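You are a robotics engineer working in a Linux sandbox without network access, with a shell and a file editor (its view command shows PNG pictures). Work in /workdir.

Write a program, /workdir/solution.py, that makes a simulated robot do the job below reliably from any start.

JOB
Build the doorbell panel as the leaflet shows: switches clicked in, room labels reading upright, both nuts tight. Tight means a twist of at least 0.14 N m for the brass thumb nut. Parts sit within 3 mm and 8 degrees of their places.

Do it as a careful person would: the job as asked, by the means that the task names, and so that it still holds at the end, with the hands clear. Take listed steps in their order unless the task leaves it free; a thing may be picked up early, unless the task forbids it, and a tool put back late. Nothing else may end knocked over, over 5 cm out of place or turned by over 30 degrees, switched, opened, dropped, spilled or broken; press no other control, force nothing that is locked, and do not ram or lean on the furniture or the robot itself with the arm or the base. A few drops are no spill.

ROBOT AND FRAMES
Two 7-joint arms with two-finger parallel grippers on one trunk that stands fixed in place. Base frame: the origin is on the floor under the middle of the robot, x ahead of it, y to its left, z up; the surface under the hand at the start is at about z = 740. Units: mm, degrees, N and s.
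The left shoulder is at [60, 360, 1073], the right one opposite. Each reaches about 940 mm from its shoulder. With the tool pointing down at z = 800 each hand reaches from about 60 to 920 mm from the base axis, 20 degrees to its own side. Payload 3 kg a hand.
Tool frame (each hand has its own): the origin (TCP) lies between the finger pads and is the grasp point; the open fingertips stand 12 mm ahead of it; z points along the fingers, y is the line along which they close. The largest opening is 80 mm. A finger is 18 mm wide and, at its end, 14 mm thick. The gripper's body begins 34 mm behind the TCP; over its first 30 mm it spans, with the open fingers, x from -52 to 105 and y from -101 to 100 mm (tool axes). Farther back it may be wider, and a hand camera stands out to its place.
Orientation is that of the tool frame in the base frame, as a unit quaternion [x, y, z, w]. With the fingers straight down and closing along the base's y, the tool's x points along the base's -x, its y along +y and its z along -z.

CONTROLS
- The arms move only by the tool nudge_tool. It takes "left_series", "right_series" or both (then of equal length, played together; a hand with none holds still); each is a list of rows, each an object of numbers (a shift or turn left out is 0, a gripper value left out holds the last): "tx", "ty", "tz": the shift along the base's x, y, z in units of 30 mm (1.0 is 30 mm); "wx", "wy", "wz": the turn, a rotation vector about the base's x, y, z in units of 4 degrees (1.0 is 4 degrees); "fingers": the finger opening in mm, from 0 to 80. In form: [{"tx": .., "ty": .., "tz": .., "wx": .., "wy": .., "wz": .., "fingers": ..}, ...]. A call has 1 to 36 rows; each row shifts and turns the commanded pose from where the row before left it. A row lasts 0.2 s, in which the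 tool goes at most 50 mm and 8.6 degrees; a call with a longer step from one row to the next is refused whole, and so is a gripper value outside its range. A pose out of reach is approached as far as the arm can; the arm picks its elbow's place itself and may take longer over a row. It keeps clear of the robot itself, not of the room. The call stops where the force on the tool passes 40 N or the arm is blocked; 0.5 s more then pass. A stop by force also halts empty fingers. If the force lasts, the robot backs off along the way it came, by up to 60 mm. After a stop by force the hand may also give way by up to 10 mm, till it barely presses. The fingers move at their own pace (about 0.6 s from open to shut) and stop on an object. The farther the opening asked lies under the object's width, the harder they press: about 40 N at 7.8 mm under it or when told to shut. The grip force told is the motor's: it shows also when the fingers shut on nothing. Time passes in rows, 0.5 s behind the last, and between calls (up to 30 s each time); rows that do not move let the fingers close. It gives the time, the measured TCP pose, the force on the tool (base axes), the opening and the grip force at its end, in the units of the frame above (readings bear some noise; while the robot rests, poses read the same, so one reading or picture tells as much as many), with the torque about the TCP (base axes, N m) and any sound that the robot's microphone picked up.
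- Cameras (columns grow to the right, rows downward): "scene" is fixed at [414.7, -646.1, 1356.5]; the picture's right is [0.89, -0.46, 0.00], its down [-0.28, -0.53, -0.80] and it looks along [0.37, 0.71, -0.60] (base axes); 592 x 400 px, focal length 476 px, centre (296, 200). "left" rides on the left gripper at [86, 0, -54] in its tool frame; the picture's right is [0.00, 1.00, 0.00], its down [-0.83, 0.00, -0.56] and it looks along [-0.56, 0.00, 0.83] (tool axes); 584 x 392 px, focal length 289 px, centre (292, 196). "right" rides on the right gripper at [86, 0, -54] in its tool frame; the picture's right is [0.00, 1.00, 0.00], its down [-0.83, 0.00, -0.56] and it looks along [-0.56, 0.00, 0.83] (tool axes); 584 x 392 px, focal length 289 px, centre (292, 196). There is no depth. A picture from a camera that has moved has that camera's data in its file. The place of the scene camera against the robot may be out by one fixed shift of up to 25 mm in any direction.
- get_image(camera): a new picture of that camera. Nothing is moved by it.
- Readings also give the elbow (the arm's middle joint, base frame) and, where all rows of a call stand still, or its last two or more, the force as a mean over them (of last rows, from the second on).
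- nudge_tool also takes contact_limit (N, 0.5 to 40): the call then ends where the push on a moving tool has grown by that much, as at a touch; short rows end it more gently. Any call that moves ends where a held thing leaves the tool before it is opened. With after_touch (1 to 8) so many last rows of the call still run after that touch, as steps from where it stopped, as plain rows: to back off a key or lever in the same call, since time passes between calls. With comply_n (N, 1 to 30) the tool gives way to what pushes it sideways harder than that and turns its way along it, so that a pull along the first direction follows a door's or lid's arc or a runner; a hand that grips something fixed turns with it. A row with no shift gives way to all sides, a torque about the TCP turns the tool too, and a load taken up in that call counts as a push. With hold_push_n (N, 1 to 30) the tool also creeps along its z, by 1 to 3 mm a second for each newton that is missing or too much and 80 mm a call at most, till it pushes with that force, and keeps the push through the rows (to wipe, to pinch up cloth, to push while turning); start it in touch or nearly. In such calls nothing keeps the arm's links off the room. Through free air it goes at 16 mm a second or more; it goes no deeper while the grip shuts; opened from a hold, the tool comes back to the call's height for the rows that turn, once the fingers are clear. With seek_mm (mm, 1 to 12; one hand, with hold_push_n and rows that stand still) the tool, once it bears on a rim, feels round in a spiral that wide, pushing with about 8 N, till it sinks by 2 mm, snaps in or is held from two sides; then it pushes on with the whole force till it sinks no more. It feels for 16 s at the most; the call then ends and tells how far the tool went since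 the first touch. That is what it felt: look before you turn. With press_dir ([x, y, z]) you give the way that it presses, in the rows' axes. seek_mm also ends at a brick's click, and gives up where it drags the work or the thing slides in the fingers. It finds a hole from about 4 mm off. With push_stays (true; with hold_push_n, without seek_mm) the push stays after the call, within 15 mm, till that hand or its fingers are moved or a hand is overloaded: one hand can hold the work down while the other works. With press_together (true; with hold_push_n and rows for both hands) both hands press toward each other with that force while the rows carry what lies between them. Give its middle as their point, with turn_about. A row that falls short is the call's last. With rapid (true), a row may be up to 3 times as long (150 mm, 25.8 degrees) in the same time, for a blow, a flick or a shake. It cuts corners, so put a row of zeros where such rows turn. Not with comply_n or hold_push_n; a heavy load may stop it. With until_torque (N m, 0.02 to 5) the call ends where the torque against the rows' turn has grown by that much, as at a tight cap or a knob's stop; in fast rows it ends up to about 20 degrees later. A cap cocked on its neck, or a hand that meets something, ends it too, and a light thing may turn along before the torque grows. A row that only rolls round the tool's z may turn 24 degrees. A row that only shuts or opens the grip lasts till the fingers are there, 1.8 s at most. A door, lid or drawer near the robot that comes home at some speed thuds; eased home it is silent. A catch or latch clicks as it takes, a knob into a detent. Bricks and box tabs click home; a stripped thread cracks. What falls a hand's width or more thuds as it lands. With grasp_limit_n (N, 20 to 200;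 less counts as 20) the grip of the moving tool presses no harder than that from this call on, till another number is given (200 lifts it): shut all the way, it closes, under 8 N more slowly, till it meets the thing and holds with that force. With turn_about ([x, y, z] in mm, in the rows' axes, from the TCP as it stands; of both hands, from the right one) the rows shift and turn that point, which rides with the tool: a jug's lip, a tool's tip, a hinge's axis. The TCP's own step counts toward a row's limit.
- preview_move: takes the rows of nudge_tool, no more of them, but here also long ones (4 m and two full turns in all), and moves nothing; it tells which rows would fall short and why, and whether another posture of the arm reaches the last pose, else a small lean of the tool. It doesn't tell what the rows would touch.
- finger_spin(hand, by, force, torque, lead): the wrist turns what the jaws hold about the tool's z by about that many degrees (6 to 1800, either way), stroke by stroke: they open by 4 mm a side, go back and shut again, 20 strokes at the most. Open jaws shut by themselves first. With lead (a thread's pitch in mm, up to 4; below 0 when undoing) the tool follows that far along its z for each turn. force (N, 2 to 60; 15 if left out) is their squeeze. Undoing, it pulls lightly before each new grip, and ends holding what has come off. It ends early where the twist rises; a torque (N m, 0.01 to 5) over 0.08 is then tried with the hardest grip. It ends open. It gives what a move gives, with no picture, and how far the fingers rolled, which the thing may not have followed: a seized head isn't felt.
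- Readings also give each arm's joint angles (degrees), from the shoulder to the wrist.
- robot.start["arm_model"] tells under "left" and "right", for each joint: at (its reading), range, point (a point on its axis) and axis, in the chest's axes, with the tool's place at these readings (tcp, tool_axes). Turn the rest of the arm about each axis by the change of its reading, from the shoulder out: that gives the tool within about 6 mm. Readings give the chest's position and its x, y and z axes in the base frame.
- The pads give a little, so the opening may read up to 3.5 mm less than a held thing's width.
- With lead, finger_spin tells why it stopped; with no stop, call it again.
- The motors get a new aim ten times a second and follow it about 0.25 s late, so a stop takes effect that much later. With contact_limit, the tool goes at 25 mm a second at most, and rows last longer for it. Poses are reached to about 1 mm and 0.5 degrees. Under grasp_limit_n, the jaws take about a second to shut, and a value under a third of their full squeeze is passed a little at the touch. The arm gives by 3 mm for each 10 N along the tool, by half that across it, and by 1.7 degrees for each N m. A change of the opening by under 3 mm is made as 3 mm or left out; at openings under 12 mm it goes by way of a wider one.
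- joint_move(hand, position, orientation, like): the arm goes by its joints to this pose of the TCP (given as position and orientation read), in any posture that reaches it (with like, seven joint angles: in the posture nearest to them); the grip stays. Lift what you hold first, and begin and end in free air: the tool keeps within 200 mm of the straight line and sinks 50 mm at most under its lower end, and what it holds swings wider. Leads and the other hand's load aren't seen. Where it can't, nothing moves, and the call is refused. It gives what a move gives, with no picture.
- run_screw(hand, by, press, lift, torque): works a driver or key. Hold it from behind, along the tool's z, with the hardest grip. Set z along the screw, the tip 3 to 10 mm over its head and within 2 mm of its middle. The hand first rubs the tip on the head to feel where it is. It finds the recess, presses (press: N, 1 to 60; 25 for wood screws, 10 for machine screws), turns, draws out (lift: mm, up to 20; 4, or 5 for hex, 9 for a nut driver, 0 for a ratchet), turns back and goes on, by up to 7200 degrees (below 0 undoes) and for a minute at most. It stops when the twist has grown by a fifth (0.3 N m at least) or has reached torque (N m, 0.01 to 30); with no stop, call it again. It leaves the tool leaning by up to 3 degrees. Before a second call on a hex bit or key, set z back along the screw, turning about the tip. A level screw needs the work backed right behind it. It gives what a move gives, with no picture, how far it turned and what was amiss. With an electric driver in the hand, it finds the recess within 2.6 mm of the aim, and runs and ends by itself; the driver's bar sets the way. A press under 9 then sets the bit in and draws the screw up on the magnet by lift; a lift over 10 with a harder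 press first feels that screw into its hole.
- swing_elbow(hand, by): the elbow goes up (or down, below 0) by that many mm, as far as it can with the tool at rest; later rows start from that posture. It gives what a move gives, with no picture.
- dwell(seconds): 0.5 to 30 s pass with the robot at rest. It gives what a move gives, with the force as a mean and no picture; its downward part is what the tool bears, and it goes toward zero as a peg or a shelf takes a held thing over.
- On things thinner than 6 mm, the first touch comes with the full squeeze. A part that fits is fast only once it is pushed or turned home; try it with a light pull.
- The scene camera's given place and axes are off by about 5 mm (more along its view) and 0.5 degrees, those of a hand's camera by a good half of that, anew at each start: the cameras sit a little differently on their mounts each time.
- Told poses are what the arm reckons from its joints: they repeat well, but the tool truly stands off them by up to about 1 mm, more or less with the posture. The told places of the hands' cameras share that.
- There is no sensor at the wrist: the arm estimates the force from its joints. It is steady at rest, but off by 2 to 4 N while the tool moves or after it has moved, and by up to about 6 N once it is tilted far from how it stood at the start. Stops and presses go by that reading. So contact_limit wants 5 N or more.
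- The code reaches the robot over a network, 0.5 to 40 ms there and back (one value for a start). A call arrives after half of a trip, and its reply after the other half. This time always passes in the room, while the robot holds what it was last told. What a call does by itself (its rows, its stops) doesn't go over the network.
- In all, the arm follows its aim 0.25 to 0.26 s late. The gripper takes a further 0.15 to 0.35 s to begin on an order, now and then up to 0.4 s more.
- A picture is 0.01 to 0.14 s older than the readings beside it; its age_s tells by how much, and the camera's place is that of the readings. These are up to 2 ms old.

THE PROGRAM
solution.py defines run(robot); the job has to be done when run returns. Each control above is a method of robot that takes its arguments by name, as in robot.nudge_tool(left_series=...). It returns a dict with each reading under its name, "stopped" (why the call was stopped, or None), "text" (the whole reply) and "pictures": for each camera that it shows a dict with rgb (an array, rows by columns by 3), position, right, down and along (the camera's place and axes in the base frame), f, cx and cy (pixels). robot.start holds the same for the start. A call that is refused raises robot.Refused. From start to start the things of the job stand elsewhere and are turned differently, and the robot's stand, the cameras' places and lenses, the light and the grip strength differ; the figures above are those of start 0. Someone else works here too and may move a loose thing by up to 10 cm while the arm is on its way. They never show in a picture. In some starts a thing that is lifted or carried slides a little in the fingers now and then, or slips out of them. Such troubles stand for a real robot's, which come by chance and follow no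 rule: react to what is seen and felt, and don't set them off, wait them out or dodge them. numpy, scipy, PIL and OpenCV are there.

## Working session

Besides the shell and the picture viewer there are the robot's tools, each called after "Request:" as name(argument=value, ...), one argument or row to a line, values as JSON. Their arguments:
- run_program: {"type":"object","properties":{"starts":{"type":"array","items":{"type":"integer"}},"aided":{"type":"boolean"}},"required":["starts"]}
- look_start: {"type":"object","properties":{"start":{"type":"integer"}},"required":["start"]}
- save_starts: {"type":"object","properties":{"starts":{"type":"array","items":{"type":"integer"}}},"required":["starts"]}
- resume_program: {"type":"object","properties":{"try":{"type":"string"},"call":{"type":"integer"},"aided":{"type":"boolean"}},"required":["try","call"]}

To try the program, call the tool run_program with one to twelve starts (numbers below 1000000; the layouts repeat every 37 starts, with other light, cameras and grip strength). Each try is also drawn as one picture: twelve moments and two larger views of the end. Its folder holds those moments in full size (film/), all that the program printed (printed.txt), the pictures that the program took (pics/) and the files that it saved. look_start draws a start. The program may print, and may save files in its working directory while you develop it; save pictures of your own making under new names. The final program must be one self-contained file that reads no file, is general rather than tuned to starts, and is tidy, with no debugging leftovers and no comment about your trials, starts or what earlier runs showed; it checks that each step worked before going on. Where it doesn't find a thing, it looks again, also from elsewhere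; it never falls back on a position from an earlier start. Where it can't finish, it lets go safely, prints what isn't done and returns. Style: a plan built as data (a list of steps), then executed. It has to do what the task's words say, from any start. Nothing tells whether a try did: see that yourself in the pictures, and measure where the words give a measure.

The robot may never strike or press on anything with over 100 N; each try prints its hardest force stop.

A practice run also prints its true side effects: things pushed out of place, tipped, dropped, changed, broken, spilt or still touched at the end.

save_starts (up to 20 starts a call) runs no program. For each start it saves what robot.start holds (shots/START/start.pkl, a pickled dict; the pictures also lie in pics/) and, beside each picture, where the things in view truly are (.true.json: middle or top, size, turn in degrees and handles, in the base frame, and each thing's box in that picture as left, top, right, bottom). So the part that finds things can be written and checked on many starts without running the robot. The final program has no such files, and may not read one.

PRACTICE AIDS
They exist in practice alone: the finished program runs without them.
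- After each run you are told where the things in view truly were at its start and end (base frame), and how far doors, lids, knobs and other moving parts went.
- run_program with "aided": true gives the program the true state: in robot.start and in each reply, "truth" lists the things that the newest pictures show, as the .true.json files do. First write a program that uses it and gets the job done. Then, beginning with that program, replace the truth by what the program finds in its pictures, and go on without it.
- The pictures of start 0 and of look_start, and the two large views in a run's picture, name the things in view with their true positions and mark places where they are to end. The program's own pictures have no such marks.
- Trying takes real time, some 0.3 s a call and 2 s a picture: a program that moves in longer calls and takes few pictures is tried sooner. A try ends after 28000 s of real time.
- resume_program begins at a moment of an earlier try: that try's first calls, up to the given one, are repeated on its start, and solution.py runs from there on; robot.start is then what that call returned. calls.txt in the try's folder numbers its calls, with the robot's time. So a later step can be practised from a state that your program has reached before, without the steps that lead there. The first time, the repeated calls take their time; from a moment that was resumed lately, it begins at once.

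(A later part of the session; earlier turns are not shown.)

View /workdir/v/a.png

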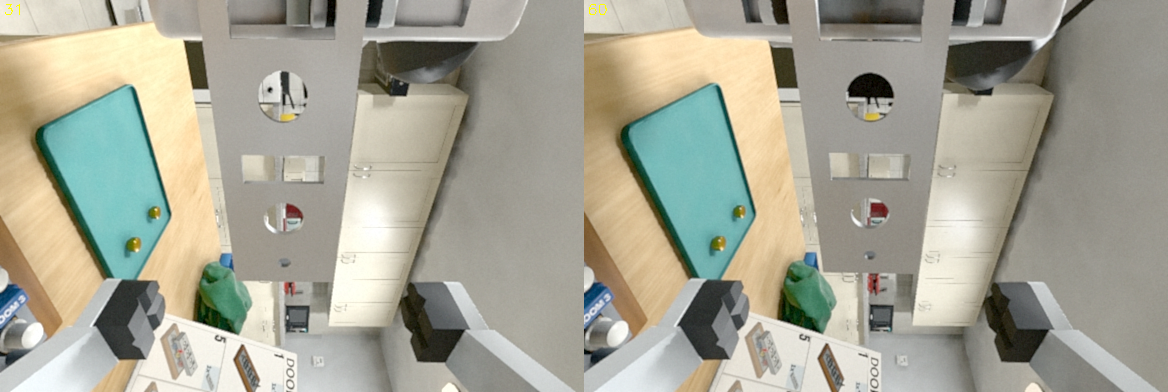

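```bash
cd /workdir && cat src/a_geometry.py src/b_fitting.py
```

```text
from copy import copy
from dataclasses import dataclass, replace
from functools import lru_cache
from itertools import islice, product

import cv2
import numpy as np
from scipy.spatial.transform import Rotation

TABLE = 740.0       # height of the table top
TRAY_FLOOR = 4.0    # a tray's floor above the table


# ---------------------------------------------------------------- poses

def frame(x=0.0, y=0.0, z=0.0, yaw=0.0):
    """Upright pose as a 4 x 4 matrix."""
    c, s = np.cos(np.radians(yaw)), np.sin(np.radians(yaw))
    return np.array([[c, -s, 0, x], [s, c, 0, y], [0, 0, 1, z], [0, 0, 0, 1.0]])


def turned(degrees):
    """Pure rotation by a rotation vector."""
    pose = np.eye(4)
    pose[:3, :3] = Rotation.from_rotvec(degrees, degrees=True).as_matrix()
    return pose


def turn_of(matrix):
    return Rotation.from_matrix(matrix[:3, :3]).as_rotvec(degrees=True)


def shifted(pose, x=0.0, y=0.0, z=0.0):
    return frame(x, y, z) @ pose


def raised(pose, height):
    """The pose lifted to a height, unless it is higher already."""
    return shifted(pose, z=max(0.0, height - pose[2, 3]))


def stepped(pose, step):
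    """The pose shifted by step[:3] and turned about its own origin by step[3:], in base axes."""
    new = turned(step[3:]) @ pose
    new[:3, 3] = pose[:3, 3] + step[:3]
    return new


def step_between(start, end):
    return np.r_[end[:3, 3] - start[:3, 3], turn_of(end[:3, :3] @ start[:3, :3].T)]


def apply(pose, points):
    return np.asarray(points, float) @ pose[:3, :3].T + pose[:3, 3]


def inverse(pose):
    return np.linalg.inv(pose)


def heading(pose):
    """Turn about the vertical, of a thing or of the tool, taken from its y axis."""
    return np.degrees(np.arctan2(-pose[0, 1], pose[1, 1]))


def lean(pose):
    return np.degrees(np.arccos(min(1.0, abs(pose[2, 2]))))


def spun(pose, degrees):
    """The pose turned about the vertical through its origin."""
    return stepped(pose, [0, 0, 0, 0, 0, degrees])


def on_table(pose):
    return frame(*pose[:2, 3], TABLE, heading(pose))


def wrap(angle, period=360.0):
    return (angle + period / 2) % period - period / 2


def apart(a, b):
    """Level distance between two poses."""
    return float(np.hypot(*(a[:2, 3] - b[:2, 3])))


# ---------------------------------------------------------------- shapes
# An edge sample is a point, its tangent and a sign: +1 where the inside of an
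# outline is brighter, -1 where it is darker, 0 where either may be so.

def line(a, b, count, sign=0):
    a, b = np.array(a, float), np.array(b, float)
    points = a + (b - a) * np.linspace(0.12, 0.88, count)[:, None]
    return np.c_[points, np.tile((b - a) / np.linalg.norm(b - a), (count, 1)), np.full(count, sign)]


def rectangle(x, length, width, z, spacing, sign=0):
    corners = [(x + i * length / 2, j * width / 2, z) for i, j in ((-1, -1), (1, -1), (1, 1), (-1, 1))]
    return np.vstack([line(corners[k], corners[(k + 1) % 4],
                           max(3, int((width if k % 2 else length) / spacing)), sign) for k in range(4)])


def circle(x, y, radius, z, count, sign=0):
    a = np.arange(count) * 2 * np.pi / count
    return np.c_[x + radius * np.cos(a), y + radius * np.sin(a), np.full(count, z),
                 -np.sin(a), np.cos(a), np.zeros(count), np.full(count, sign)]


def patch(xs, ys, z, spacing):
    """Points that cover a level rectangle."""
    ticks = [np.linspace(low, high, int((high - low) / spacing) + 2) for low, high in (xs, ys)]
    return np.array([(x, y, z) for x in ticks[0] for y in ticks[1]])


def uprights(length, width, low, high, count):
    return np.vstack([line((i * length / 2, j * width / 2, low), (i * length / 2, j * width / 2, high), count)
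                      for i in (-1, 1) for j in (-1, 1)])


class Shape:
    """Edges to look for, and the solids that hide edges.

    A box is (x, y, length, width, low, high), a round (x, radius, low, high)."""

    def __init__(self, edges, boxes=(), rounds=()):
        self.edges, self.boxes, self.rounds = np.vstack(edges), boxes, rounds
        self.hulls = [np.array(list(product((x - length / 2, x + length / 2), (y - width / 2, y + width / 2), levels)))
                      for x, y, length, width, *levels in boxes]
        self.hulls += [np.vstack([circle(x, 0, radius, z, 12)[:, :3] for z in levels]) for x, radius, *levels in rounds]
        self.corners = np.vstack(self.hulls)

    def outline(self, eye):
        """All edge samples for an eye, the sides of the rounds included."""
        edges = [self.edges]
        for x, radius, low, high in self.rounds:
            toward = np.arctan2(eye[1], eye[0] - x)
            spread = np.arccos(min(1.0, radius / (np.hypot(eye[0] - x, eye[1]) + 1e-6)))
            for a in (toward - spread, toward + spread):
                u, v = x + radius * np.cos(a), radius * np.sin(a)
                edges.append(line((u, v, low), (u, v, high), max(2, int((high - low) / 2))))
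        return np.vstack(edges)

    def hides(self, points, eye, margin=-0.08):
        """Which points have one of the solids, grown by the margin, between them and the eye."""
        ray = eye - points
        ray[np.abs(ray) < 1e-6] = 1e-6
        hidden = np.zeros(len(points), bool)
        for x, y, length, width, low, high in self.boxes:
            a = (np.array([x - length / 2, y - width / 2, low]) - margin - points) / ray
            b = (np.array([x + length / 2, y + width / 2, high]) + margin - points) / ray
            hidden |= np.maximum(a, b).min(1) > np.maximum(np.minimum(a, b).max(1), 0)
        for x, radius, low, high in self.rounds:
            q = points[:, :2] - [x, 0]
            aa, bb = (ray[:, :2] ** 2).sum(1), (q * ray[:, :2]).sum(1)
            root = np.sqrt(np.maximum(bb ** 2 - aa * ((q ** 2).sum(1) - (radius + margin) ** 2), 0))
            a, b = (low - margin - points[:, 2]) / ray[:, 2], (high + margin - points[:, 2]) / ray[:, 2]
            enter = np.maximum((-bb - root) / aa, np.minimum(a, b))
            hidden |= np.minimum((root - bb) / aa, np.maximum(a, b)) > np.maximum(enter, 0)
        return hidden


class Tipped:
    """A shape that lies tipped over by a rotation vector, with its origin on the ground under its middle."""

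    def __init__(self, shape, degrees):
        self.shape, self.pose = shape, grounded(shape, turned(degrees))
        self.hulls = [apply(self.pose, hull) for hull in shape.hulls]
        self.corners = np.vstack(self.hulls)

    def outline(self, eye):
        edges = self.shape.outline(apply(inverse(self.pose), eye))
        return np.c_[apply(self.pose, edges[:, :3]), edges[:, 3:6] @ self.pose[:3, :3].T, edges[:, 6]]

    def hides(self, points, eye, margin=-0.08):
        back = inverse(self.pose)
        return self.shape.hides(apply(back, points), apply(back, eye), margin)


def grounded(shape, pose):
    """The pose shifted so that the shape rests on the ground, with its middle over the origin."""
    corners = apply(pose, shape.corners)
    return shifted(pose, *-(corners.min(0) + corners.max(0))[:2] / 2, -corners[:, 2].min())


def joined(parts):
    """One shape from several, each given with its shift along x and z."""
    return Shape([shape.edges + (x, 0, z, 0, 0, 0, 0) for shape, x, z in parts],
                 [np.add(box, (x, 0, 0, 0, z, z)) for shape, x, z in parts for box in shape.boxes],
                 [np.add(solid, (x, 0, z, z)) for shape, x, z in parts for solid in shape.rounds])


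# Each thing has its origin in the middle of its foot; x points to the panel's top.
SWITCH_X = (45.6, -12.6, -70.8)     # sockets along the back plate, from its top end
LABEL_X = (72.7, 14.5, -43.7)
STUD_X = (100.3, -100.3)
WOOD, DECK = 17.0, 21.0             # heights of the back plate's board and of its grey face
SWITCH_RIM, LABEL_RIM, POST_TOP, STUD_TOP = 24.8, 26.8, 41.5, 55.0
BUTTON_SEAT = 35.5                  # height of a button's foot on its switch
NUT_START, NUT_SEAT = 51.0, 45.0    # heights of a nut's foot where the thread begins, and on the cover


def plate_shape():
    edges, boxes, rounds = [rectangle(0, 237.0, 61.8, DECK, 6)], [], []
    sockets = [(x, 22.7, 22.7, SWITCH_RIM) for x in SWITCH_X] + [(x, 16.7, 40.6, LABEL_RIM) for x in LABEL_X]
    for x, length, width, rim in sockets:
        wall = 3.0
        edges += [rectangle(x, length, width, rim, 3.5, -1),
                  rectangle(x, length + 2 * wall, width + 2 * wall, rim, 4, 1)]
        for s in (-1, 1):
            boxes += [(x + s * (length + wall) / 2, 0, wall, width + 2 * wall, DECK, rim),
                      (x, s * (width + wall) / 2, length + 2 * wall, wall, DECK, rim)]
    for x in STUD_X:
        edges.append(circle(x, 0, 5.85, POST_TOP, 12))
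        rounds += [(x, 5.85, DECK, POST_TOP), (x, 2.7, POST_TOP, STUD_TOP)]
    return Shape(edges, boxes + [(0, 0, 256, 110, 0, WOOD), (0, 0, 237, 61.8, WOOD, DECK)], rounds)


def finger_shape(opening):
    """Both fingers in the tool frame, with the edges of their black pads."""
    edges, boxes = [], []
    for s in (-1, 1):
        y = s * opening / 2
        edges += [line((x, y + s * 2.5, z), (x, y + s * 6.5, z), 6) for x, z in ((9.5, 8.6), (-7.15, -6.45))]
        edges.append(line((9.5, y + s * 9.07, 8.6), (9.5, y + s * 9.23, -6.15), 12))
        boxes += [(0.3, y + s * 7.2, 18.4, 14.4, -6.4, 8.8), (0.3, y + s * 19, 21, 22, -40, -6.1)]
    return Shape(edges, boxes)


PLATE = plate_shape()
TRAY = Shape([rectangle(0, 260, 200, 12, 10, 1)], [(0, 0, 258, 198, 0, TRAY_FLOOR)]
             + [(s * 127.5, 0, 4.8, 199.8, 0, 12) for s in (-1, 1)]
             + [(0, s * 97.5, 259.8, 4.8, 0, 12) for s in (-1, 1)])
SWITCH = Shape([rectangle(0, 22, 22, 12.7, 3), rectangle(0, 22, 22, 1.4, 4), uprights(22, 22, 1, 12.7, 4),
                circle(0, 0, 3.6, 19, 16), circle(0, 0, 3.6, 12.7, 12)]
               + [circle(i * 7.5, j * 7.5, 2.1, 13.4, 8, 1) for i in (-1, 1) for j in (-1, 1)],
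               [(0, 0, 22, 22, 0, 12.7)], [(0, 3.6, 12.7, 19)])
BUTTON = Shape([circle(0, 0, 9.15, 15.8, 32), circle(0, 0, 11.75, 1.8, 32), circle(0, 0, 9.15, 1.8, 24)],
               rounds=[(0, 9.15, 1.8, 15.8), (0, 11.75, 0, 1.8)])
NUT = Shape([circle(0, 0, 11.1, 13.6, 36), circle(0, 0, 11.1, 4.6, 36)], rounds=[(0, 11.1, 4.6, 13.6)])
LABEL = Shape([rectangle(0, 16.1, 40, 18.2, 3), rectangle(0, 16.1, 40, 1.4, 3), uprights(16.1, 40, 1, 18.2, 6),
               rectangle(0, 12.9, 34.9, 23.8, 2.5), uprights(12.9, 34.9, 18.2, 23.8, 3)],
              [(0, 0, 16.1, 40, 0, 18.2), (0, 0, 12.9, 34.9, 0, 23.8)])
COVER_HOLES = np.vstack([circle(x, 0, 9.55, 24.4, 20, -1) for x in SWITCH_X]
                        + [rectangle(x, 13.6, 36.2, 24.4, 3.5, -1) for x in LABEL_X]
                        + [circle(x, 0, 3.05, 24.4, 10, -1) for x in STUD_X])
COVER = Shape([rectangle(0, 230.4, 56.4, 24.4, 5), COVER_HOLES], [(0, 0, 230.4, 56.4, 0, 24.4)])

# The parts with their undersides, which show once they have fallen over.
WHOLE_COVER = Shape([COVER.edges, COVER_HOLES * (1, 1, 22 / 24.4, 1, 1, 1, 0), rectangle(0, 230.4, 56.4, 0, 6),
                     uprights(230.4, 56.4, 0, 24.4, 4)],
                    [(0, 0, 230.4, 56.4, 22, 24.4)] + [(s * 114.2, 0, 2, 56.4, 0, 24.4) for s in (-1, 1)]
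                    + [(0, s * 27.2, 230.4, 2, 0, 24.4) for s in (-1, 1)])
WHOLE_SWITCH = Shape([SWITCH.edges[SWITCH.edges[:, 2] > 2], rectangle(0, 22, 22, 0, 3)], SWITCH.boxes, SWITCH.rounds)
WHOLE_LABEL = Shape([LABEL.edges[LABEL.edges[:, 2] > 2], rectangle(0, 16.1, 40, 0, 3)], LABEL.boxes)
WHOLE_BUTTON = Shape([BUTTON.edges, circle(0, 0, 11.75, 0, 32), circle(0, 0, 3.65, 0, 32, 1)],
                     rounds=[*BUTTON.rounds, (0, 4.0, 15.8, 18.5)])
WHOLE_NUT = Shape([NUT.edges, circle(0, 0, 7.3, 0, 24), circle(0, 0, 3.0, 0, 24, 1)],
                  rounds=[*NUT.rounds, (0, 7.3, 0, 4.6), (0, 5.0, 13.6, 15.6)])


# ---------------------------------------------------------------- pictures and model fitting

def colours(rgb):
    """Redness and blueness against green, and brightness, all as logarithms."""
    red, green, blue = np.moveaxis(np.log(rgb.astype(np.float32) + 4), -1, 0)
    return red - green, blue - green, np.maximum(np.maximum(red, green), blue)


class View:
    """A hand camera's picture, with the camera's and the tool's pose."""

    def __init__(self, picture, tool, mount, opening):
        self.rgb = picture["rgb"]
        self.focal = picture["f"]
        self.centre = np.array([picture["cx"], picture["cy"]]) - 0.5
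        self.tool, self.opening = tool, opening
        self.camera = tool @ mount
        self.eye = self.camera[:3, 3]
        self.in_front = [(finger_shape(opening), tool)]
        self.tone = cv2.GaussianBlur(np.sqrt(self.rgb.astype(np.float32) + 4), (0, 0), 0.6)
        self.tints = {}

    def tinted(self, tint):
        """How much each pixel has of a colour."""
        if tint not in self.tints:
            self.tints[tint] = tint(*colours(cv2.GaussianBlur(self.rgb, (0, 0), 0.6))).astype(np.float32)
        return self.tints[tint]

    def reduced(self, tint):
        """The same view with no edges but those of one colour."""
        view = copy(self)
        view.tone = np.dstack([5 * self.tinted(tint)] * 3)
        return view

    def behind(self, solid):
        """The same view, of what a held thing leaves to be seen."""
        view = copy(self)
        view.in_front = self.in_front + [solid]
        return view

    def project(self, points):
        local = (np.asarray(points, float) - self.eye) @ self.camera[:3, :3]
        return local[..., :2] / np.maximum(local[..., 2:], 1.0) * self.focal + self.centre

    def on_level(self, pixels, z):
        """Where the rays through these pixels meet the height z."""
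        flat = (np.asarray(pixels, float) - self.centre) / self.focal
        rays = np.concatenate([flat, np.ones_like(flat[..., :1])], -1) @ self.camera[:3, :3].T
        return self.eye + rays * ((z - self.eye[2]) / np.minimum(rays[..., 2:], -1e-3))

    def contains(self, pixels, border=4):
        size = np.array(self.rgb.shape[1::-1])
        return ((pixels > border) & (pixels < size - 1 - border)).all(-1)

    def sees(self, points, others=(), margin=1.0):
        """Which points are in the picture and hidden neither by the hand nor by the others."""
        seen = self.contains(self.project(points))
        for shape, pose in (*self.in_front, *others):
            back = inverse(pose)
            seen &= ~shape.hides(apply(back, points), apply(back, self.eye), margin)
        return seen

    def edges(self, shape, pose, others=()):
        """The shape's visible edge samples: points, pixels, pixel normals and signs."""
        eye = apply(inverse(pose), self.eye)
        samples = shape.outline(eye)
        samples = samples[~shape.hides(samples[:, :3], eye)]
        points = apply(pose, samples[:, :3])
        if pose is not self.tool and others is not None:
            seen = self.sees(points, others)
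            samples, points = samples[seen], points[seen]
        pixels = self.project(points)
        along = self.project(points + 0.1 * samples[:, 3:6] @ pose[:3, :3].T) - pixels
        along /= np.linalg.norm(along, axis=1, keepdims=True) + 1e-9
        return points, pixels, np.c_[along[:, 1], -along[:, 0]], samples[:, 6]


def sample(image, pixels):
    """The image's values at an array of pixels (rows by columns by 2)."""
    pixels = np.clip(pixels, -1e4, 1e4).astype(np.float32)
    return cv2.remap(image, pixels[..., 0], pixels[..., 1], cv2.INTER_LINEAR, borderMode=cv2.BORDER_REPLICATE)


def contrast(step, signs):
    """Strength of an edge from the change of colour across it."""
    return np.where(signs == 0, np.linalg.norm(step, axis=-1) / 1.7, step.mean(-1) * signs)


def nearest_edges(view, pixels, normals, signs, reach):
    """How far along its normal each sample finds an edge in the picture, and how strong that is."""
    offsets = np.arange(-reach - 1, reach + 1.1, 0.25)
    across = pixels[:, None] + offsets[:, None] * normals[:, None]
    along = np.c_[-normals[:, 1], normals[:, 0]][:, None]
    profile = sum(sample(view.tone, across + k * along) for k in (-1, 0, 1)) / 3
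    strength = contrast(profile[:, 6:] - profile[:, :-6], signs[:, None])
    left, middle, right = strength[:, :-2], strength[:, 1:-1], strength[:, 2:]
    offsets = offsets[4:-4]
    peaks = np.sqrt(np.maximum(middle, 0)) * (middle >= left) * (middle > right)
    best = (peaks * np.exp(-(offsets / reach) ** 2)).argmax(1)
    rows = np.arange(len(best))
    a, b, c = left[rows, best], middle[rows, best], right[rows, best]
    finer = np.clip(0.125 * (a - c) / np.minimum(a - 2 * b + c, -1e-6), -0.25, 0.25)
    return offsets[best] + finer, peaks[rows, best] ** 2


def fit(views, shape, pose, spread, others=(), reaches=(4, 3, 2, 1.5, 1.5), prior=None):
    """Draws the shape's pose onto the edges in the pictures.

    spread is how far the pose may be off the prior: mm along and degrees about its own axes.
    Gives the pose and the share of the visible samples that lie on an edge."""
    prior = pose if prior is None else prior
    axes = np.kron(np.eye(2), prior[:3, :3])
    stiffness = axes / np.square(spread) @ axes.T
    share = 0.0
    for reach in reaches:
        slopes, gaps, weights = [], [], []
        for view in views:
            points, pixels, normals, signs = view.edges(shape, pose, others)
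            if len(points) < 8:
                continue
            gap, strength = nearest_edges(view, pixels, normals, signs, reach)
            pull = np.stack([((view.project(points + 0.01 * axis) - pixels) * normals).sum(1) / 0.01
                             for axis in np.eye(3)], 1)
            slopes.append(np.c_[pull, np.radians(np.cross(points - pose[:3, 3], pull))])
            gaps.append(gap)
            weights.append(np.clip((strength - 0.12) / 0.5, 0, 1))
        if not slopes:
            return pose, 0.0
        slope, gap, weight = np.vstack(slopes), np.concatenate(gaps), np.concatenate(weights)
        off, step, scale = step_between(prior, pose), np.zeros(6), max(0.5, reach / 3)
        for _ in range(8):
            w = weight / (1 + ((gap - slope @ step) / scale) ** 2)
            step = np.linalg.solve((slope.T * w) @ slope + stiffness, (slope.T * w) @ gap - stiffness @ off)
        pose = stepped(pose, step)
        share = float(np.mean((np.abs(gap - slope @ step) < 1.0) & (weight > 0.1)))
    return pose, share


def search(view, shape, pose, radius, spacing, turns=(0,), others=()):
    """The best of a grid of level shifts and turns of the pose, and its mean edge strength."""
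    blur = max(0.5, 0.4 * spacing * view.focal / np.linalg.norm(pose[:3, 3] - view.eye))
    tone = cv2.GaussianBlur(view.tone, (0, 0), blur)
    ticks = np.arange(-radius, radius + 1e-6, spacing)
    shifts = np.array([(x, y, 0) for x in ticks for y in ticks])
    best = (pose, 0.0)
    for turn in turns:
        trial = spun(pose, turn)
        points, _, normals, signs = view.edges(shape, trial, others)
        if len(points) < 8:
            continue
        pixels, across = view.project(points + shifts[:, None]), normals * (0.5 + blur)
        strength = contrast(sample(tone, pixels + across) - sample(tone, pixels - across), signs)
        scores = np.tanh(strength / 1.5).mean(1)
        if scores.max() > best[1]:
            best = (shifted(trial, *shifts[scores.argmax()]), float(scores.max()))
    return best
```

```bash
cd /workdir && cat src/c_seeing.py src/d_arm.py
```

```text
# ---------------------------------------------------------------- finding things

def ramp(value, low, high):
    return np.clip((value - low) / (high - low), 0, 1)


def darkness(r, b, v):
    return ramp(v, 4.9, 4.0) * ramp(r, -0.7, -0.3) * ramp(r, 1.2, 0.7)


def orangeness(r, b, v):
    return ramp(r, 0.3, 0.55) * ramp(r + b, 0.7, 0.4) * ramp(v, 3.6, 4.1)


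def paleness(r, b, v):
    return ramp(np.hypot(r + 0.02, b + 0.02), 0.45, 0.08) * ramp(v, 3.6, 4.5)


def yellowness(r, b, v):
    return ramp(b, -0.6, -1.2) * ramp(r, 0.5, 0.33) * ramp(v, 3.2, 3.9)


def brassiness(r, b, v):
    return ramp(b, -0.9, -1.6) * ramp(r, 0.5, 0.33) * ramp(v, 3.2, 3.9)


def redness(r, b, v):
    return ramp(r, 0.4, 0.8) * ramp(r + b, 0.0, 0.4)


def blueness(r, b, v):
    return ramp(b, 0.1, 0.35) * ramp(r, -0.15, -0.45)


def tealness(r, b, v):
    return ramp(r, -0.15, -0.45) * ramp(np.abs(b), 0.45, 0.25)


def coolness(r, b, v):
    return ramp(r - b, 1.2, -0.2)


@dataclass(frozen=True)
class Kind:
    """A sort of thing: how it looks and how it is handled."""
    name: str
    shape: Shape
    size: tuple             # length, width and height
    period: int             # its shape is the same after this turn; 0 if it is round
    tint: object            # how much a colour is its own, from 0 to 1
    width: float = 0.0      # between the fingers, which close along its y axis
    tips: float = 0.0       # height of the fingertips above its foot
    squeeze: float = 200.0  # limit of the grip force
    entry: float = 0.0      # how far it goes down from the mouth of its seat
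    tipped: float = 0.0     # how far it lies tipped over
    righted: object = None  # the kind that it becomes when tipped back onto its next side

    @property
    def small(self):
        return self.size[0] < 50


def fallen(kind, shape, degrees, **changes):
    """A kind of part as it lies tipped over by a rotation vector."""
    lying = Tipped(shape, degrees)
    return replace(kind, shape=lying, size=tuple(np.ptp(lying.corners, axis=0)), tipped=sum(degrees), **changes)


def postures(kind, shape, *falls):
    """A small part upright, and as it may lie after a fall: tipped by an angle, with a width and a period."""
    kinds = [kind]
    for angle, width, period in falls:
        kinds.append(fallen(kind, shape, (0, angle, 0), period=period, width=width, tips=3, righted=kinds[-1]))
    return kinds


BACK_PLATE = Kind("back plate", PLATE, (237, 62, DECK), 360, coolness)
TEAL_TRAY = Kind("tray", TRAY, (260, 200, 12), 180, tealness)
BELL_COVER = Kind("cover", COVER, (230, 56, 24), 360, paleness, 56.4, 11, 200, STUD_TOP - DECK)
BELL_SWITCH = Kind("switch", SWITCH, (22, 22, 20), 90, darkness, 22.0, 5.5, 200, SWITCH_RIM - DECK)
BELL_BUTTON = Kind("button", BUTTON, (23, 23, 19), 0, paleness, 18.3, 6, 25, 5.5)
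THUMB_NUT = Kind("nut", NUT, (22, 22, 16), 0, brassiness, 22.2, 3, 25, STUD_TOP - NUT_START)
LABELS = tuple(Kind(f"{colour} label", LABEL, (16, 40, 24), 180, tint, 40.0, 9, 200, LABEL_RIM - DECK)
               for colour, tint in (("red", redness), ("yellow", yellowness), ("blue", blueness)))
SMALL_PARTS = {kinds[0]: kinds for kinds in (
    postures(BELL_SWITCH, WHOLE_SWITCH, (90, 22, 360), (141, 22, 360)),
    postures(BELL_BUTTON, WHOLE_BUTTON, (97, 18.3, 360), (180, 23.5, 0)),
    postures(THUMB_NUT, WHOLE_NUT, (90, 22.2, 360), (180, 22.2, 0)),
    *(postures(kind, WHOLE_LABEL, (90, 40, 360)) for kind in LABELS))}
FALLEN_COVERS = [fallen(BELL_COVER, WHOLE_COVER, (angle, 0, 0), name="fallen cover") for angle in (0, 90, 180, 270)]


@dataclass(eq=False)
class Thing:
    kind: Kind
    pose: np.ndarray
    quality: float = 1.0    # how well the pictures bear it out, from 0 to 1

    @property
    def solid(self):
        return self.kind.shape, self.pose

    @property
    def corners(self):
        return apply(self.pose, self.kind.shape.corners)


class Overhead:
    """A picture laid onto a level, as if seen from straight above."""

    def __init__(self, view, z, cell):
        self.cell = cell
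        x, y = np.meshgrid(np.arange(440, 1000, cell), np.arange(-560, 560, cell), indexing="ij")
        self.points = np.dstack([x, y, np.full(x.shape, z)])
        pixels = view.project(self.points)
        self.known = view.contains(pixels)
        self.known[self.known] = view.sees(self.points[self.known], margin=2.0)
        self.colours = colours(sample(cv2.GaussianBlur(view.rgb, (0, 0), 0.45 * cell), pixels))

    def mean(self, values, boxes, turn):
        """For each cell, the mean of the values in boxes (x, y, length, width) around it, and the part known."""
        half = max(np.hypot(abs(x) + length / 2, abs(y) + width / 2) for x, y, length, width in boxes) // self.cell
        ticks = np.arange(-half, half + 1) * self.cell
        local = np.stack(np.meshgrid(ticks, ticks, indexing="ij"), -1) @ frame(yaw=turn)[:2, :2]
        kernel = np.any([(np.abs(local - (x, y)) <= (length / 2, width / 2)).all(-1)
                         for x, y, length, width in boxes], 0).astype(np.float32)
        known, total = (cv2.filter2D(image.astype(np.float32), -1, kernel / kernel.sum(),
                                     borderType=cv2.BORDER_CONSTANT) for image in (self.known, values * self.known))
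        return total / np.maximum(known, 1e-3), known

    def patches(self, kind, count):
        """Rough poses of the patches of the kind's size and colour that stand out most."""
        length, width, _ = kind.size
        if kind.small:
            turns, body = (0,), [(0, 0, 18, 18)]
            around = [[(26 * i, 26 * j, 10 + 40 * abs(j), 10 + 40 * abs(i))]
                      for i, j in ((1, 0), (-1, 0), (0, 1), (0, -1))]
        else:
            turns, body = range(-90, 90, 5), [(0, 0, length, width)]
            around = [[(0, s * (width / 2 + 12), length, 16)] for s in (-1, 1)]
            around.append([(s * (length / 2 + 12), 0, 16, width) for s in (-1, 1)])
        tint = kind.tint(*self.colours)
        best, best_turn = np.zeros(tint.shape), np.zeros(tint.shape)
        for turn in turns:
            inside, known = self.mean(tint, body, turn)
            steps = [(inside - outside) * (seen > 0.1)
                     for outside, seen in (self.mean(tint, boxes, turn) for boxes in around)]
            score = np.sort(steps, 0)[:2].mean(0) * ramp(known, 0.3, 0.8)
            best_turn[score > best] = turn
            best = np.maximum(best, score)
        found = []
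        while len(found) < count and best.max() > 0.08:
            cell = np.unravel_index(best.argmax(), best.shape)
            found.append(frame(*self.points[cell], best_turn[cell]))
            best[np.linalg.norm(self.points - self.points[cell], axis=-1) < max(22, 0.6 * width)] = 0
        return found


def silhouette(view, kind, pose, reach):
    """Slides a thing's silhouette over the picture by up to reach mm, to where its colour stands out most.

    The quality of the result is how much it stands out there."""
    middle = apply(pose, [0, 0, kind.size[2] / 2])
    centre, scale = view.project(middle), view.focal / np.linalg.norm(middle - view.eye)
    outlines = [view.project(apply(pose, hull)) - centre for hull in kind.shape.hulls]
    rim, slide = int(4 * scale) + 2, int(reach * scale)
    half = int(min(np.abs(np.vstack(outlines)).max(), 200)) + rim
    mask = np.zeros((2 * half + 1,) * 2, np.uint8)
    for outline in outlines:
        cv2.fillConvexPoly(mask, cv2.convexHull(np.round((outline + half) * 16).astype(np.int32)), 1, shift=4)
    gap = cv2.distanceTransform(1 - mask, cv2.DIST_L2, 3)
    ring = (gap > 1) & (gap < rim)
    window = cv2.getRectSubPix(view.tinted(kind.tint), (2 * (half + slide) + 1,) * 2,
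                               tuple(np.clip(centre, 0, np.array(view.rgb.shape[1::-1]) - 1)))
    scores = cv2.matchTemplate(window, (mask / mask.sum() - ring / ring.sum()).astype(np.float32), cv2.TM_CCORR)
    _, best, _, at = cv2.minMaxLoc(scores)
    return Thing(kind, shifted(pose, *(view.on_level(centre + at - slide, middle[2]) - middle)), best)


def stem_agrees(view, pose):
    """How well a switch's orange stem is seen where it should be; from behind, how dark its underside is."""
    stem, tint = [(0, 0, 18.5), (0, 0, 17)], orangeness
    if apply(inverse(pose), view.eye)[2] < -20:
        stem, tint = patch((-8, 8), (-8, 8), 0, 4), darkness
    return sample(view.tinted(tint), view.project(apply(pose, [stem]))).mean() ** (1 if tint is orangeness else 3)


def judged(view, kind, pose, share, others=()):
    """A thing at this pose, with a quality from its edges and, if it is small, from its colour."""
    quality = share * search(view, kind.shape, pose, 0, 1.0, others=others)[1]
    if kind.small:
        quality = np.sqrt(quality * max(0.0, silhouette(view, kind, pose, 0).quality))
    if kind.tipped == 180:      # the upright part has the same outline, so the match of the hole counts extra
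        quality *= 1.15
    if kind.name == BELL_SWITCH.name:
        quality *= 0.3 + 0.7 * stem_agrees(view, pose @ kind.shape.pose if kind.tipped else pose)
    return Thing(kind, pose, float(quality))


def match(view, kind, pose, radius, turns=(0,), others=(), height=0.4):
    """The best fit of a level thing around a pose."""
    spacing = max(1.0, radius / 6)
    pose, _ = search(view, kind.shape, pose, radius, spacing, turns, others)
    if spacing > 1.2:
        turn = np.diff(turns).min() / 3 if len(turns) > 1 else 0
        pose, _ = search(view, kind.shape, pose, spacing, spacing / 3, sorted({-turn, 0, turn}), others)
    spread = (5, 5, height, 0.01, 0.01, 5 if kind.period else 0.01)
    return judged(view, kind, *fit([view], kind.shape, pose, spread, others), others)


def best_of(things):
    return max(things, key=lambda thing: thing.quality, default=None)


def reads_upright(view, pose):
    """Whether a label's print is upright toward its x axis: the gap before the number is then on the right."""
    x, y = np.meshgrid(np.arange(-4.5, 5.1, 0.25), np.arange(-11.5, 11.6, 0.25), indexing="ij")
    face = sample(view.tone, view.project(apply(pose, np.dstack([x, y, np.full(x.shape, 24.0)]))))
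    ink = np.convolve(face.std(0).sum(-1), np.ones(7), "valid")
    return ink[:15].min() < ink[-15:].min()


def find_large(view, kind, foot):
    """The likeliest large things of a kind in a picture, standing at about this height."""
    edges = view.reduced(tealness) if kind is TEAL_TRAY else view
    return [best_of(match(edges, kind, shifted(spun(pose, turn), z=-kind.size[2]), 15, (-5, -2.5, 0, 2.5, 5), height=1)
                    for turn in range(0, kind.period, 180))
            for pose in Overhead(view, foot + kind.size[2], 4.0).patches(kind, 3)]


def cover_guesses(view):
    """The likeliest ways in which a picture shows the cover: on any side, leaning, on the table or on the plate."""
    guesses = []
    for foot in (TABLE, TABLE + 25, TABLE + 50):
        patches = Overhead(view, foot + BELL_COVER.size[2], 4.0).patches(BELL_COVER, 3)
        for middle, kind, turn, roll in product(patches, FALLEN_COVERS, (0, 180), range(-30, 46, 15)):
            pose = frame(*middle[:2, 3], foot, heading(middle) + turn) @ grounded(kind.shape, turned([roll, 0, 0]))
            guesses.append(Thing(kind, *search(view, kind.shape, pose, 20, 4, (-4, 0, 4))))
    return sorted(guesses, key=lambda guess: -guess.quality)[:36]


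def fit_cover(views, guess):
    """The fallen cover drawn freely onto the pictures, and judged by all those that show enough of it."""
    start = guess.pose @ guess.kind.shape.pose
    pose, share = fit(views, WHOLE_COVER, start, (20, 20, 20, 20, 10, 10), (), (8, 6, 4, 3, 2, 1.5, 1.5))
    strengths = [search(view, WHOLE_COVER, pose, 0, 1.0)[1] for view in views
                 if view.sees(apply(pose, WHOLE_COVER.edges[:, :3])).mean() > 0.4]
    return max((Thing(kind, pose @ inverse(kind.shape.pose), share * min(strengths, default=0.0))
                for kind in FALLEN_COVERS), key=lambda thing: thing.pose[2, 2])


def table_edge(views):
    """The table's near edge as x = a + b y: the one straight step of colour that all views agree on."""
    lines = [(a, b) for b in np.arange(-0.2, 0.201, 0.01) for a in np.arange(450, 700, 2.0)]
    y = np.arange(-400, 401, 10.0)
    points = np.array([np.c_[a + b * y, y, np.full(len(y), TABLE)] for a, b in lines])
    scores = np.full(len(lines), np.inf)
    for view in views:
        near, far = (view.project(points + (shift, 0, 0)) for shift in (-3.5, 3.5))
        known = view.contains(near) & view.contains(far)
        step = np.dstack(colours(sample(view.rgb, far))) - np.dstack(colours(sample(view.rgb, near)))
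        step = (np.tanh(np.linalg.norm(step, axis=-1) / 0.25) * known).sum(1) / np.maximum(known.sum(1), 1)
        scores = np.minimum(scores, np.where(known.sum(1) > 15, step, 0))
    return lines[scores.argmax()] if scores.max() > 0.55 else None


# ---------------------------------------------------------------- arms

DOWN = np.diag([-1.0, 1.0, -1.0, 1.0])      # the tool pointing down, its camera toward the robot
MOUNT = np.array([[0, -0.8263, -0.5632, 86.0], [1, 0, 0, 0], [0, -0.5632, 0.8263, -54.4], [0, 0, 0, 1]])
TIP = 12.0                                  # fingertips ahead of the TCP


def tool_pose(x, y, z, yaw=0.0, tilt=0.0):
    """The tool pointing down; a positive tilt swings the fingers away from the camera's side."""
    return frame(x, y, z, yaw) @ turned([0, -tilt, 0]) @ DOWN


@lru_cache(maxsize=None)
def underside(shut, opening):
    """Points on the gripper's underside in the tool frame, with the way of its fingers between two openings."""
    finger = np.vstack([patch((-half, half), (shut / 2, opening / 2 + thickness), z, 3.5)
                        for half, thickness, z in ((9, 14, TIP), (10.5, 20, -6), (11, 28, -20))])
    body = [patch(xs, (-half, half), z, 7) for xs, half, z in (
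        ((-33, 33), 101, -34), ((-45, 77), 28, -34), ((-52, 92), 28, -45), ((92, 105), 28, -56))]
    sides = [patch((x, x), (-half, half), z, 7) for x, half, top in ((-33, 101, -44), (-52, 28, -55))
             for z in range(top, -100, -10)]
    wrist = [circle(0, 0, 55, z, 24)[:, :3] for z in range(-260, -90, 30)]
    return np.vstack([finger, finger * (1, -1, 1), *body, *sides, *wrist])


def rolling(degrees, pace=20):
    """Rows that roll an upright tool."""
    count = int(np.ceil(abs(degrees) / pace))
    return [{"wz": float(degrees / count / 4)}] * count


class Hand:
    """One arm with its gripper and camera. It keeps track of the pose that the arm is aiming at."""

    def __init__(self, robot, side):
        self.robot, self.side = robot, side
        self.outward = 1 if side == "left" else -1
        self.shoulder = np.array([60.0, 360.0 * self.outward, 1073.0])
        self.mount = MOUNT.copy()
        self.reply, self.aim, self.samples = robot.start, None, 0
        self.take(robot.start, None)

    def reading(self, name):
        return self.reply[f"{self.side}_{name}"]

    @property
    def opening(self):
        return self.reading("gripper_width")

    def take(self, reply, aim):
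        """Notes a reply; the aim is drawn toward the readings, which scatter around it."""
        self.reply = reply
        self.pose = np.eye(4)
        self.pose[:3, :3] = Rotation.from_quat(self.reading("orientation")).as_matrix()
        self.pose[:3, 3] = self.reading("position")
        miss = None if aim is None else step_between(aim, self.pose)
        if miss is None or np.abs(miss).max() > 2.5:
            self.aim, self.samples = self.pose.copy(), 1
        else:
            self.samples = min(self.samples + 1, 8)
            self.aim = stepped(aim, miss / self.samples)
        return reply

    def yaw_of(self, pose):
        """The pose's turn about the vertical, counted within the range of the wrist."""
        middle, upright = -70.0 * self.outward, pose @ DOWN
        yaw = np.degrees(np.arctan2(upright[1, 0] - upright[0, 1], upright[0, 0] + upright[1, 1]))
        return middle + wrap(yaw - middle)

    def margin(self, pose):
        """How many mm the arm has to spare at this pose; below 0 it is out of reach."""
        if abs(self.yaw_of(pose) + 70.0 * self.outward) > 145:
            return -1000.0
        axis = pose[:3, 2]
        reach = pose[:3, 3] - 207.0 * axis - self.shoulder
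        along = reach @ axis
        return 716.0 - np.hypot(along, np.linalg.norm(reach - along * axis) - 88.0)

    def path(self, start, end, pace):
        """Poses from one to another, at most pace mm apart."""
        yaws = self.yaw_of(start), self.yaw_of(end)
        leans = [turn_of(frame(yaw=-yaw) @ pose @ DOWN) for yaw, pose in zip(yaws, (start, end))]
        turn = np.hypot(yaws[1] - yaws[0], np.linalg.norm(leans[1] - leans[0]))
        count = int(np.ceil(max(np.linalg.norm(end[:3, 3] - start[:3, 3]) / pace, turn / min(7.5, pace / 2), 1)))
        return [frame(*(start[:3, 3] * (1 - t) + end[:3, 3] * t), yaws[0] * (1 - t) + yaws[1] * t)
                @ turned(leans[0] * (1 - t) + leans[1] * t) @ DOWN for t in np.linspace(0, 1, count + 1)]

    def route(self, start, end):
        """Poses that lead from one to another, by way of points nearer to the shoulder if its reach asks for that."""
        needed = min(2.0, self.margin(start), self.margin(end))
        for back in range(0, 160, 25):
            via = [shifted(pose, *(self.shoulder - pose[:3, 3])[:2] * back / 700) for pose in (start, end)]
            if min(map(self.margin, self.path(*via, 20))) > needed - 0.1:
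                return via * (back > 0) + [end]
        return [end]

    def nudge(self, rows, **options):
        return self.robot.nudge_tool(**{f"{self.side}_series": rows}, **options)

    def move(self, *poses, pace=35.0, opening=None, **options):
        """Goes through the poses. Gives whether nothing stopped it."""
        path = [self.aim] + [pose for a, b in zip((self.aim, *poses), poses) for pose in self.path(a, b, pace)[1:]]
        steps = [step_between(a, b) / [30, 30, 30, 4, 4, 4] for a, b in zip(path, path[1:])]
        rows = [dict(zip(("tx", "ty", "tz", "wx", "wy", "wz"), map(float, step))) for step in steps] + [{}]
        if opening is not None:
            rows[0]["fingers"] = float(opening)
        for first in range(0, len(rows), 36):
            reply = self.nudge(rows[first:first + 36], **options)
            if reply["stopped"]:
                self.take(reply, None)
                return False
        self.take(reply, poses[-1])
        return True

    def press(self, force, rows=({},) * 5, **options):
        """Pushes along the fingers with this force. The next move has to be a rise."""
        self.take(self.nudge(list(rows), hold_push_n=force, **options), None)

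    def rub(self, force, radius):
        """Pushes lightly and goes round in a spiral, twisting a little, to let a thing find its opening."""
        t = np.linspace(0, 1, 25)
        size, angle = radius * np.minimum(1.6 * t, 1) * (t < 1), 5 * np.pi * t
        way = np.c_[size * np.cos(angle) / 30, size * np.sin(angle) / 30, size * np.sin(1.5 * angle) / 4]
        self.press(force, [{}] * 2 + [dict(zip(("tx", "ty", "wz"), map(float, step))) for step in np.diff(way, axis=0)])

    def rise(self):
        """Goes up in one long stroke, which also takes up the slack that a push leaves in the arm."""
        self.take(self.nudge([{"tz": 1.6}, {}, {}]), None)

    def spin(self, sweep, strokes, squeeze):
        """Turns what stands between the open fingers clockwise, in strokes of so many degrees."""
        stroke = [{"fingers": 0.0}] + rolling(-sweep) + [{"fingers": float(self.opening)}] + rolling(sweep)
        reply = self.nudge(stroke * strokes, grasp_limit_n=squeeze)
        self.take(reply, None if reply["stopped"] else self.aim)

    def twist(self, sweep, torque):
        """One whole clockwise stroke with the hardest grip. Gives whether the twist rose to the torque."""
        opening, end = self.opening, spun(self.aim, -sweep)
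        self.jaws(0, grasp_limit_n=200)
        self.take(self.nudge(rolling(-sweep, 4), until_torque=torque), None)
        felt = "torque" in (self.reply["stopped"] or "")
        self.move(end, pace=12)
        held = self.reading("wrist_torque")[2]
        self.jaws(opening)
        return felt or held - self.reading("wrist_torque")[2] >= torque

    def heard(self, sound):
        return any(line.startswith("heard") and sound in line for line in self.reply["text"].splitlines())

    def jaws(self, opening, **options):
        self.take(self.nudge([{"fingers": float(opening)}, {}], **options), self.aim)

    def look(self):
        picture = self.robot.get_image(camera=self.side)["pictures"][self.side]
        axes = np.column_stack([picture["right"], picture["down"], picture["along"]])
        tool = self.pose.copy()
        tool[:3, :3] = Rotation.from_matrix(axes @ MOUNT[:3, :3].T).as_matrix()
        return View(picture, tool, self.mount, self.opening)

    def calibrate(self, view):
        """Corrects the camera's place on the hand by where it sees the finger pads."""
        pads, tries = finger_shape(view.opening), []
        for depth in range(-15, 16, 3):
            start = shifted(view.tool, *(view.camera[:3, 2] * depth))
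            points, pixels, normals, signs = view.edges(pads, start, None)
            for du in np.arange(-20, 21, 1.5):
                moved = pixels + np.c_[np.full(27, du), np.linspace(-19.5, 19.5, 27)][:, None]
                step = sample(view.tone, moved + 1.5 * normals) - sample(view.tone, moved - 1.5 * normals)
                scores = np.tanh(np.abs(step.mean(-1)) / 3).mean(1)
                slide = (moved - pixels)[scores.argmax(), 0] * (85.0 + depth) / view.focal
                tries.append((scores.max(), shifted(start, *(view.camera[:3, :2] @ slide))))
        start = max(tries, key=lambda entry: entry[0])[1]
        found, share = fit([view], pads, start, (10, 10, 10, 1e-3, 1e-3, 1e-3), None, (5, 4, 3, 2, 2))
        if share > 0.7:
            self.mount = inverse(found) @ view.camera
        return share > 0.7
```

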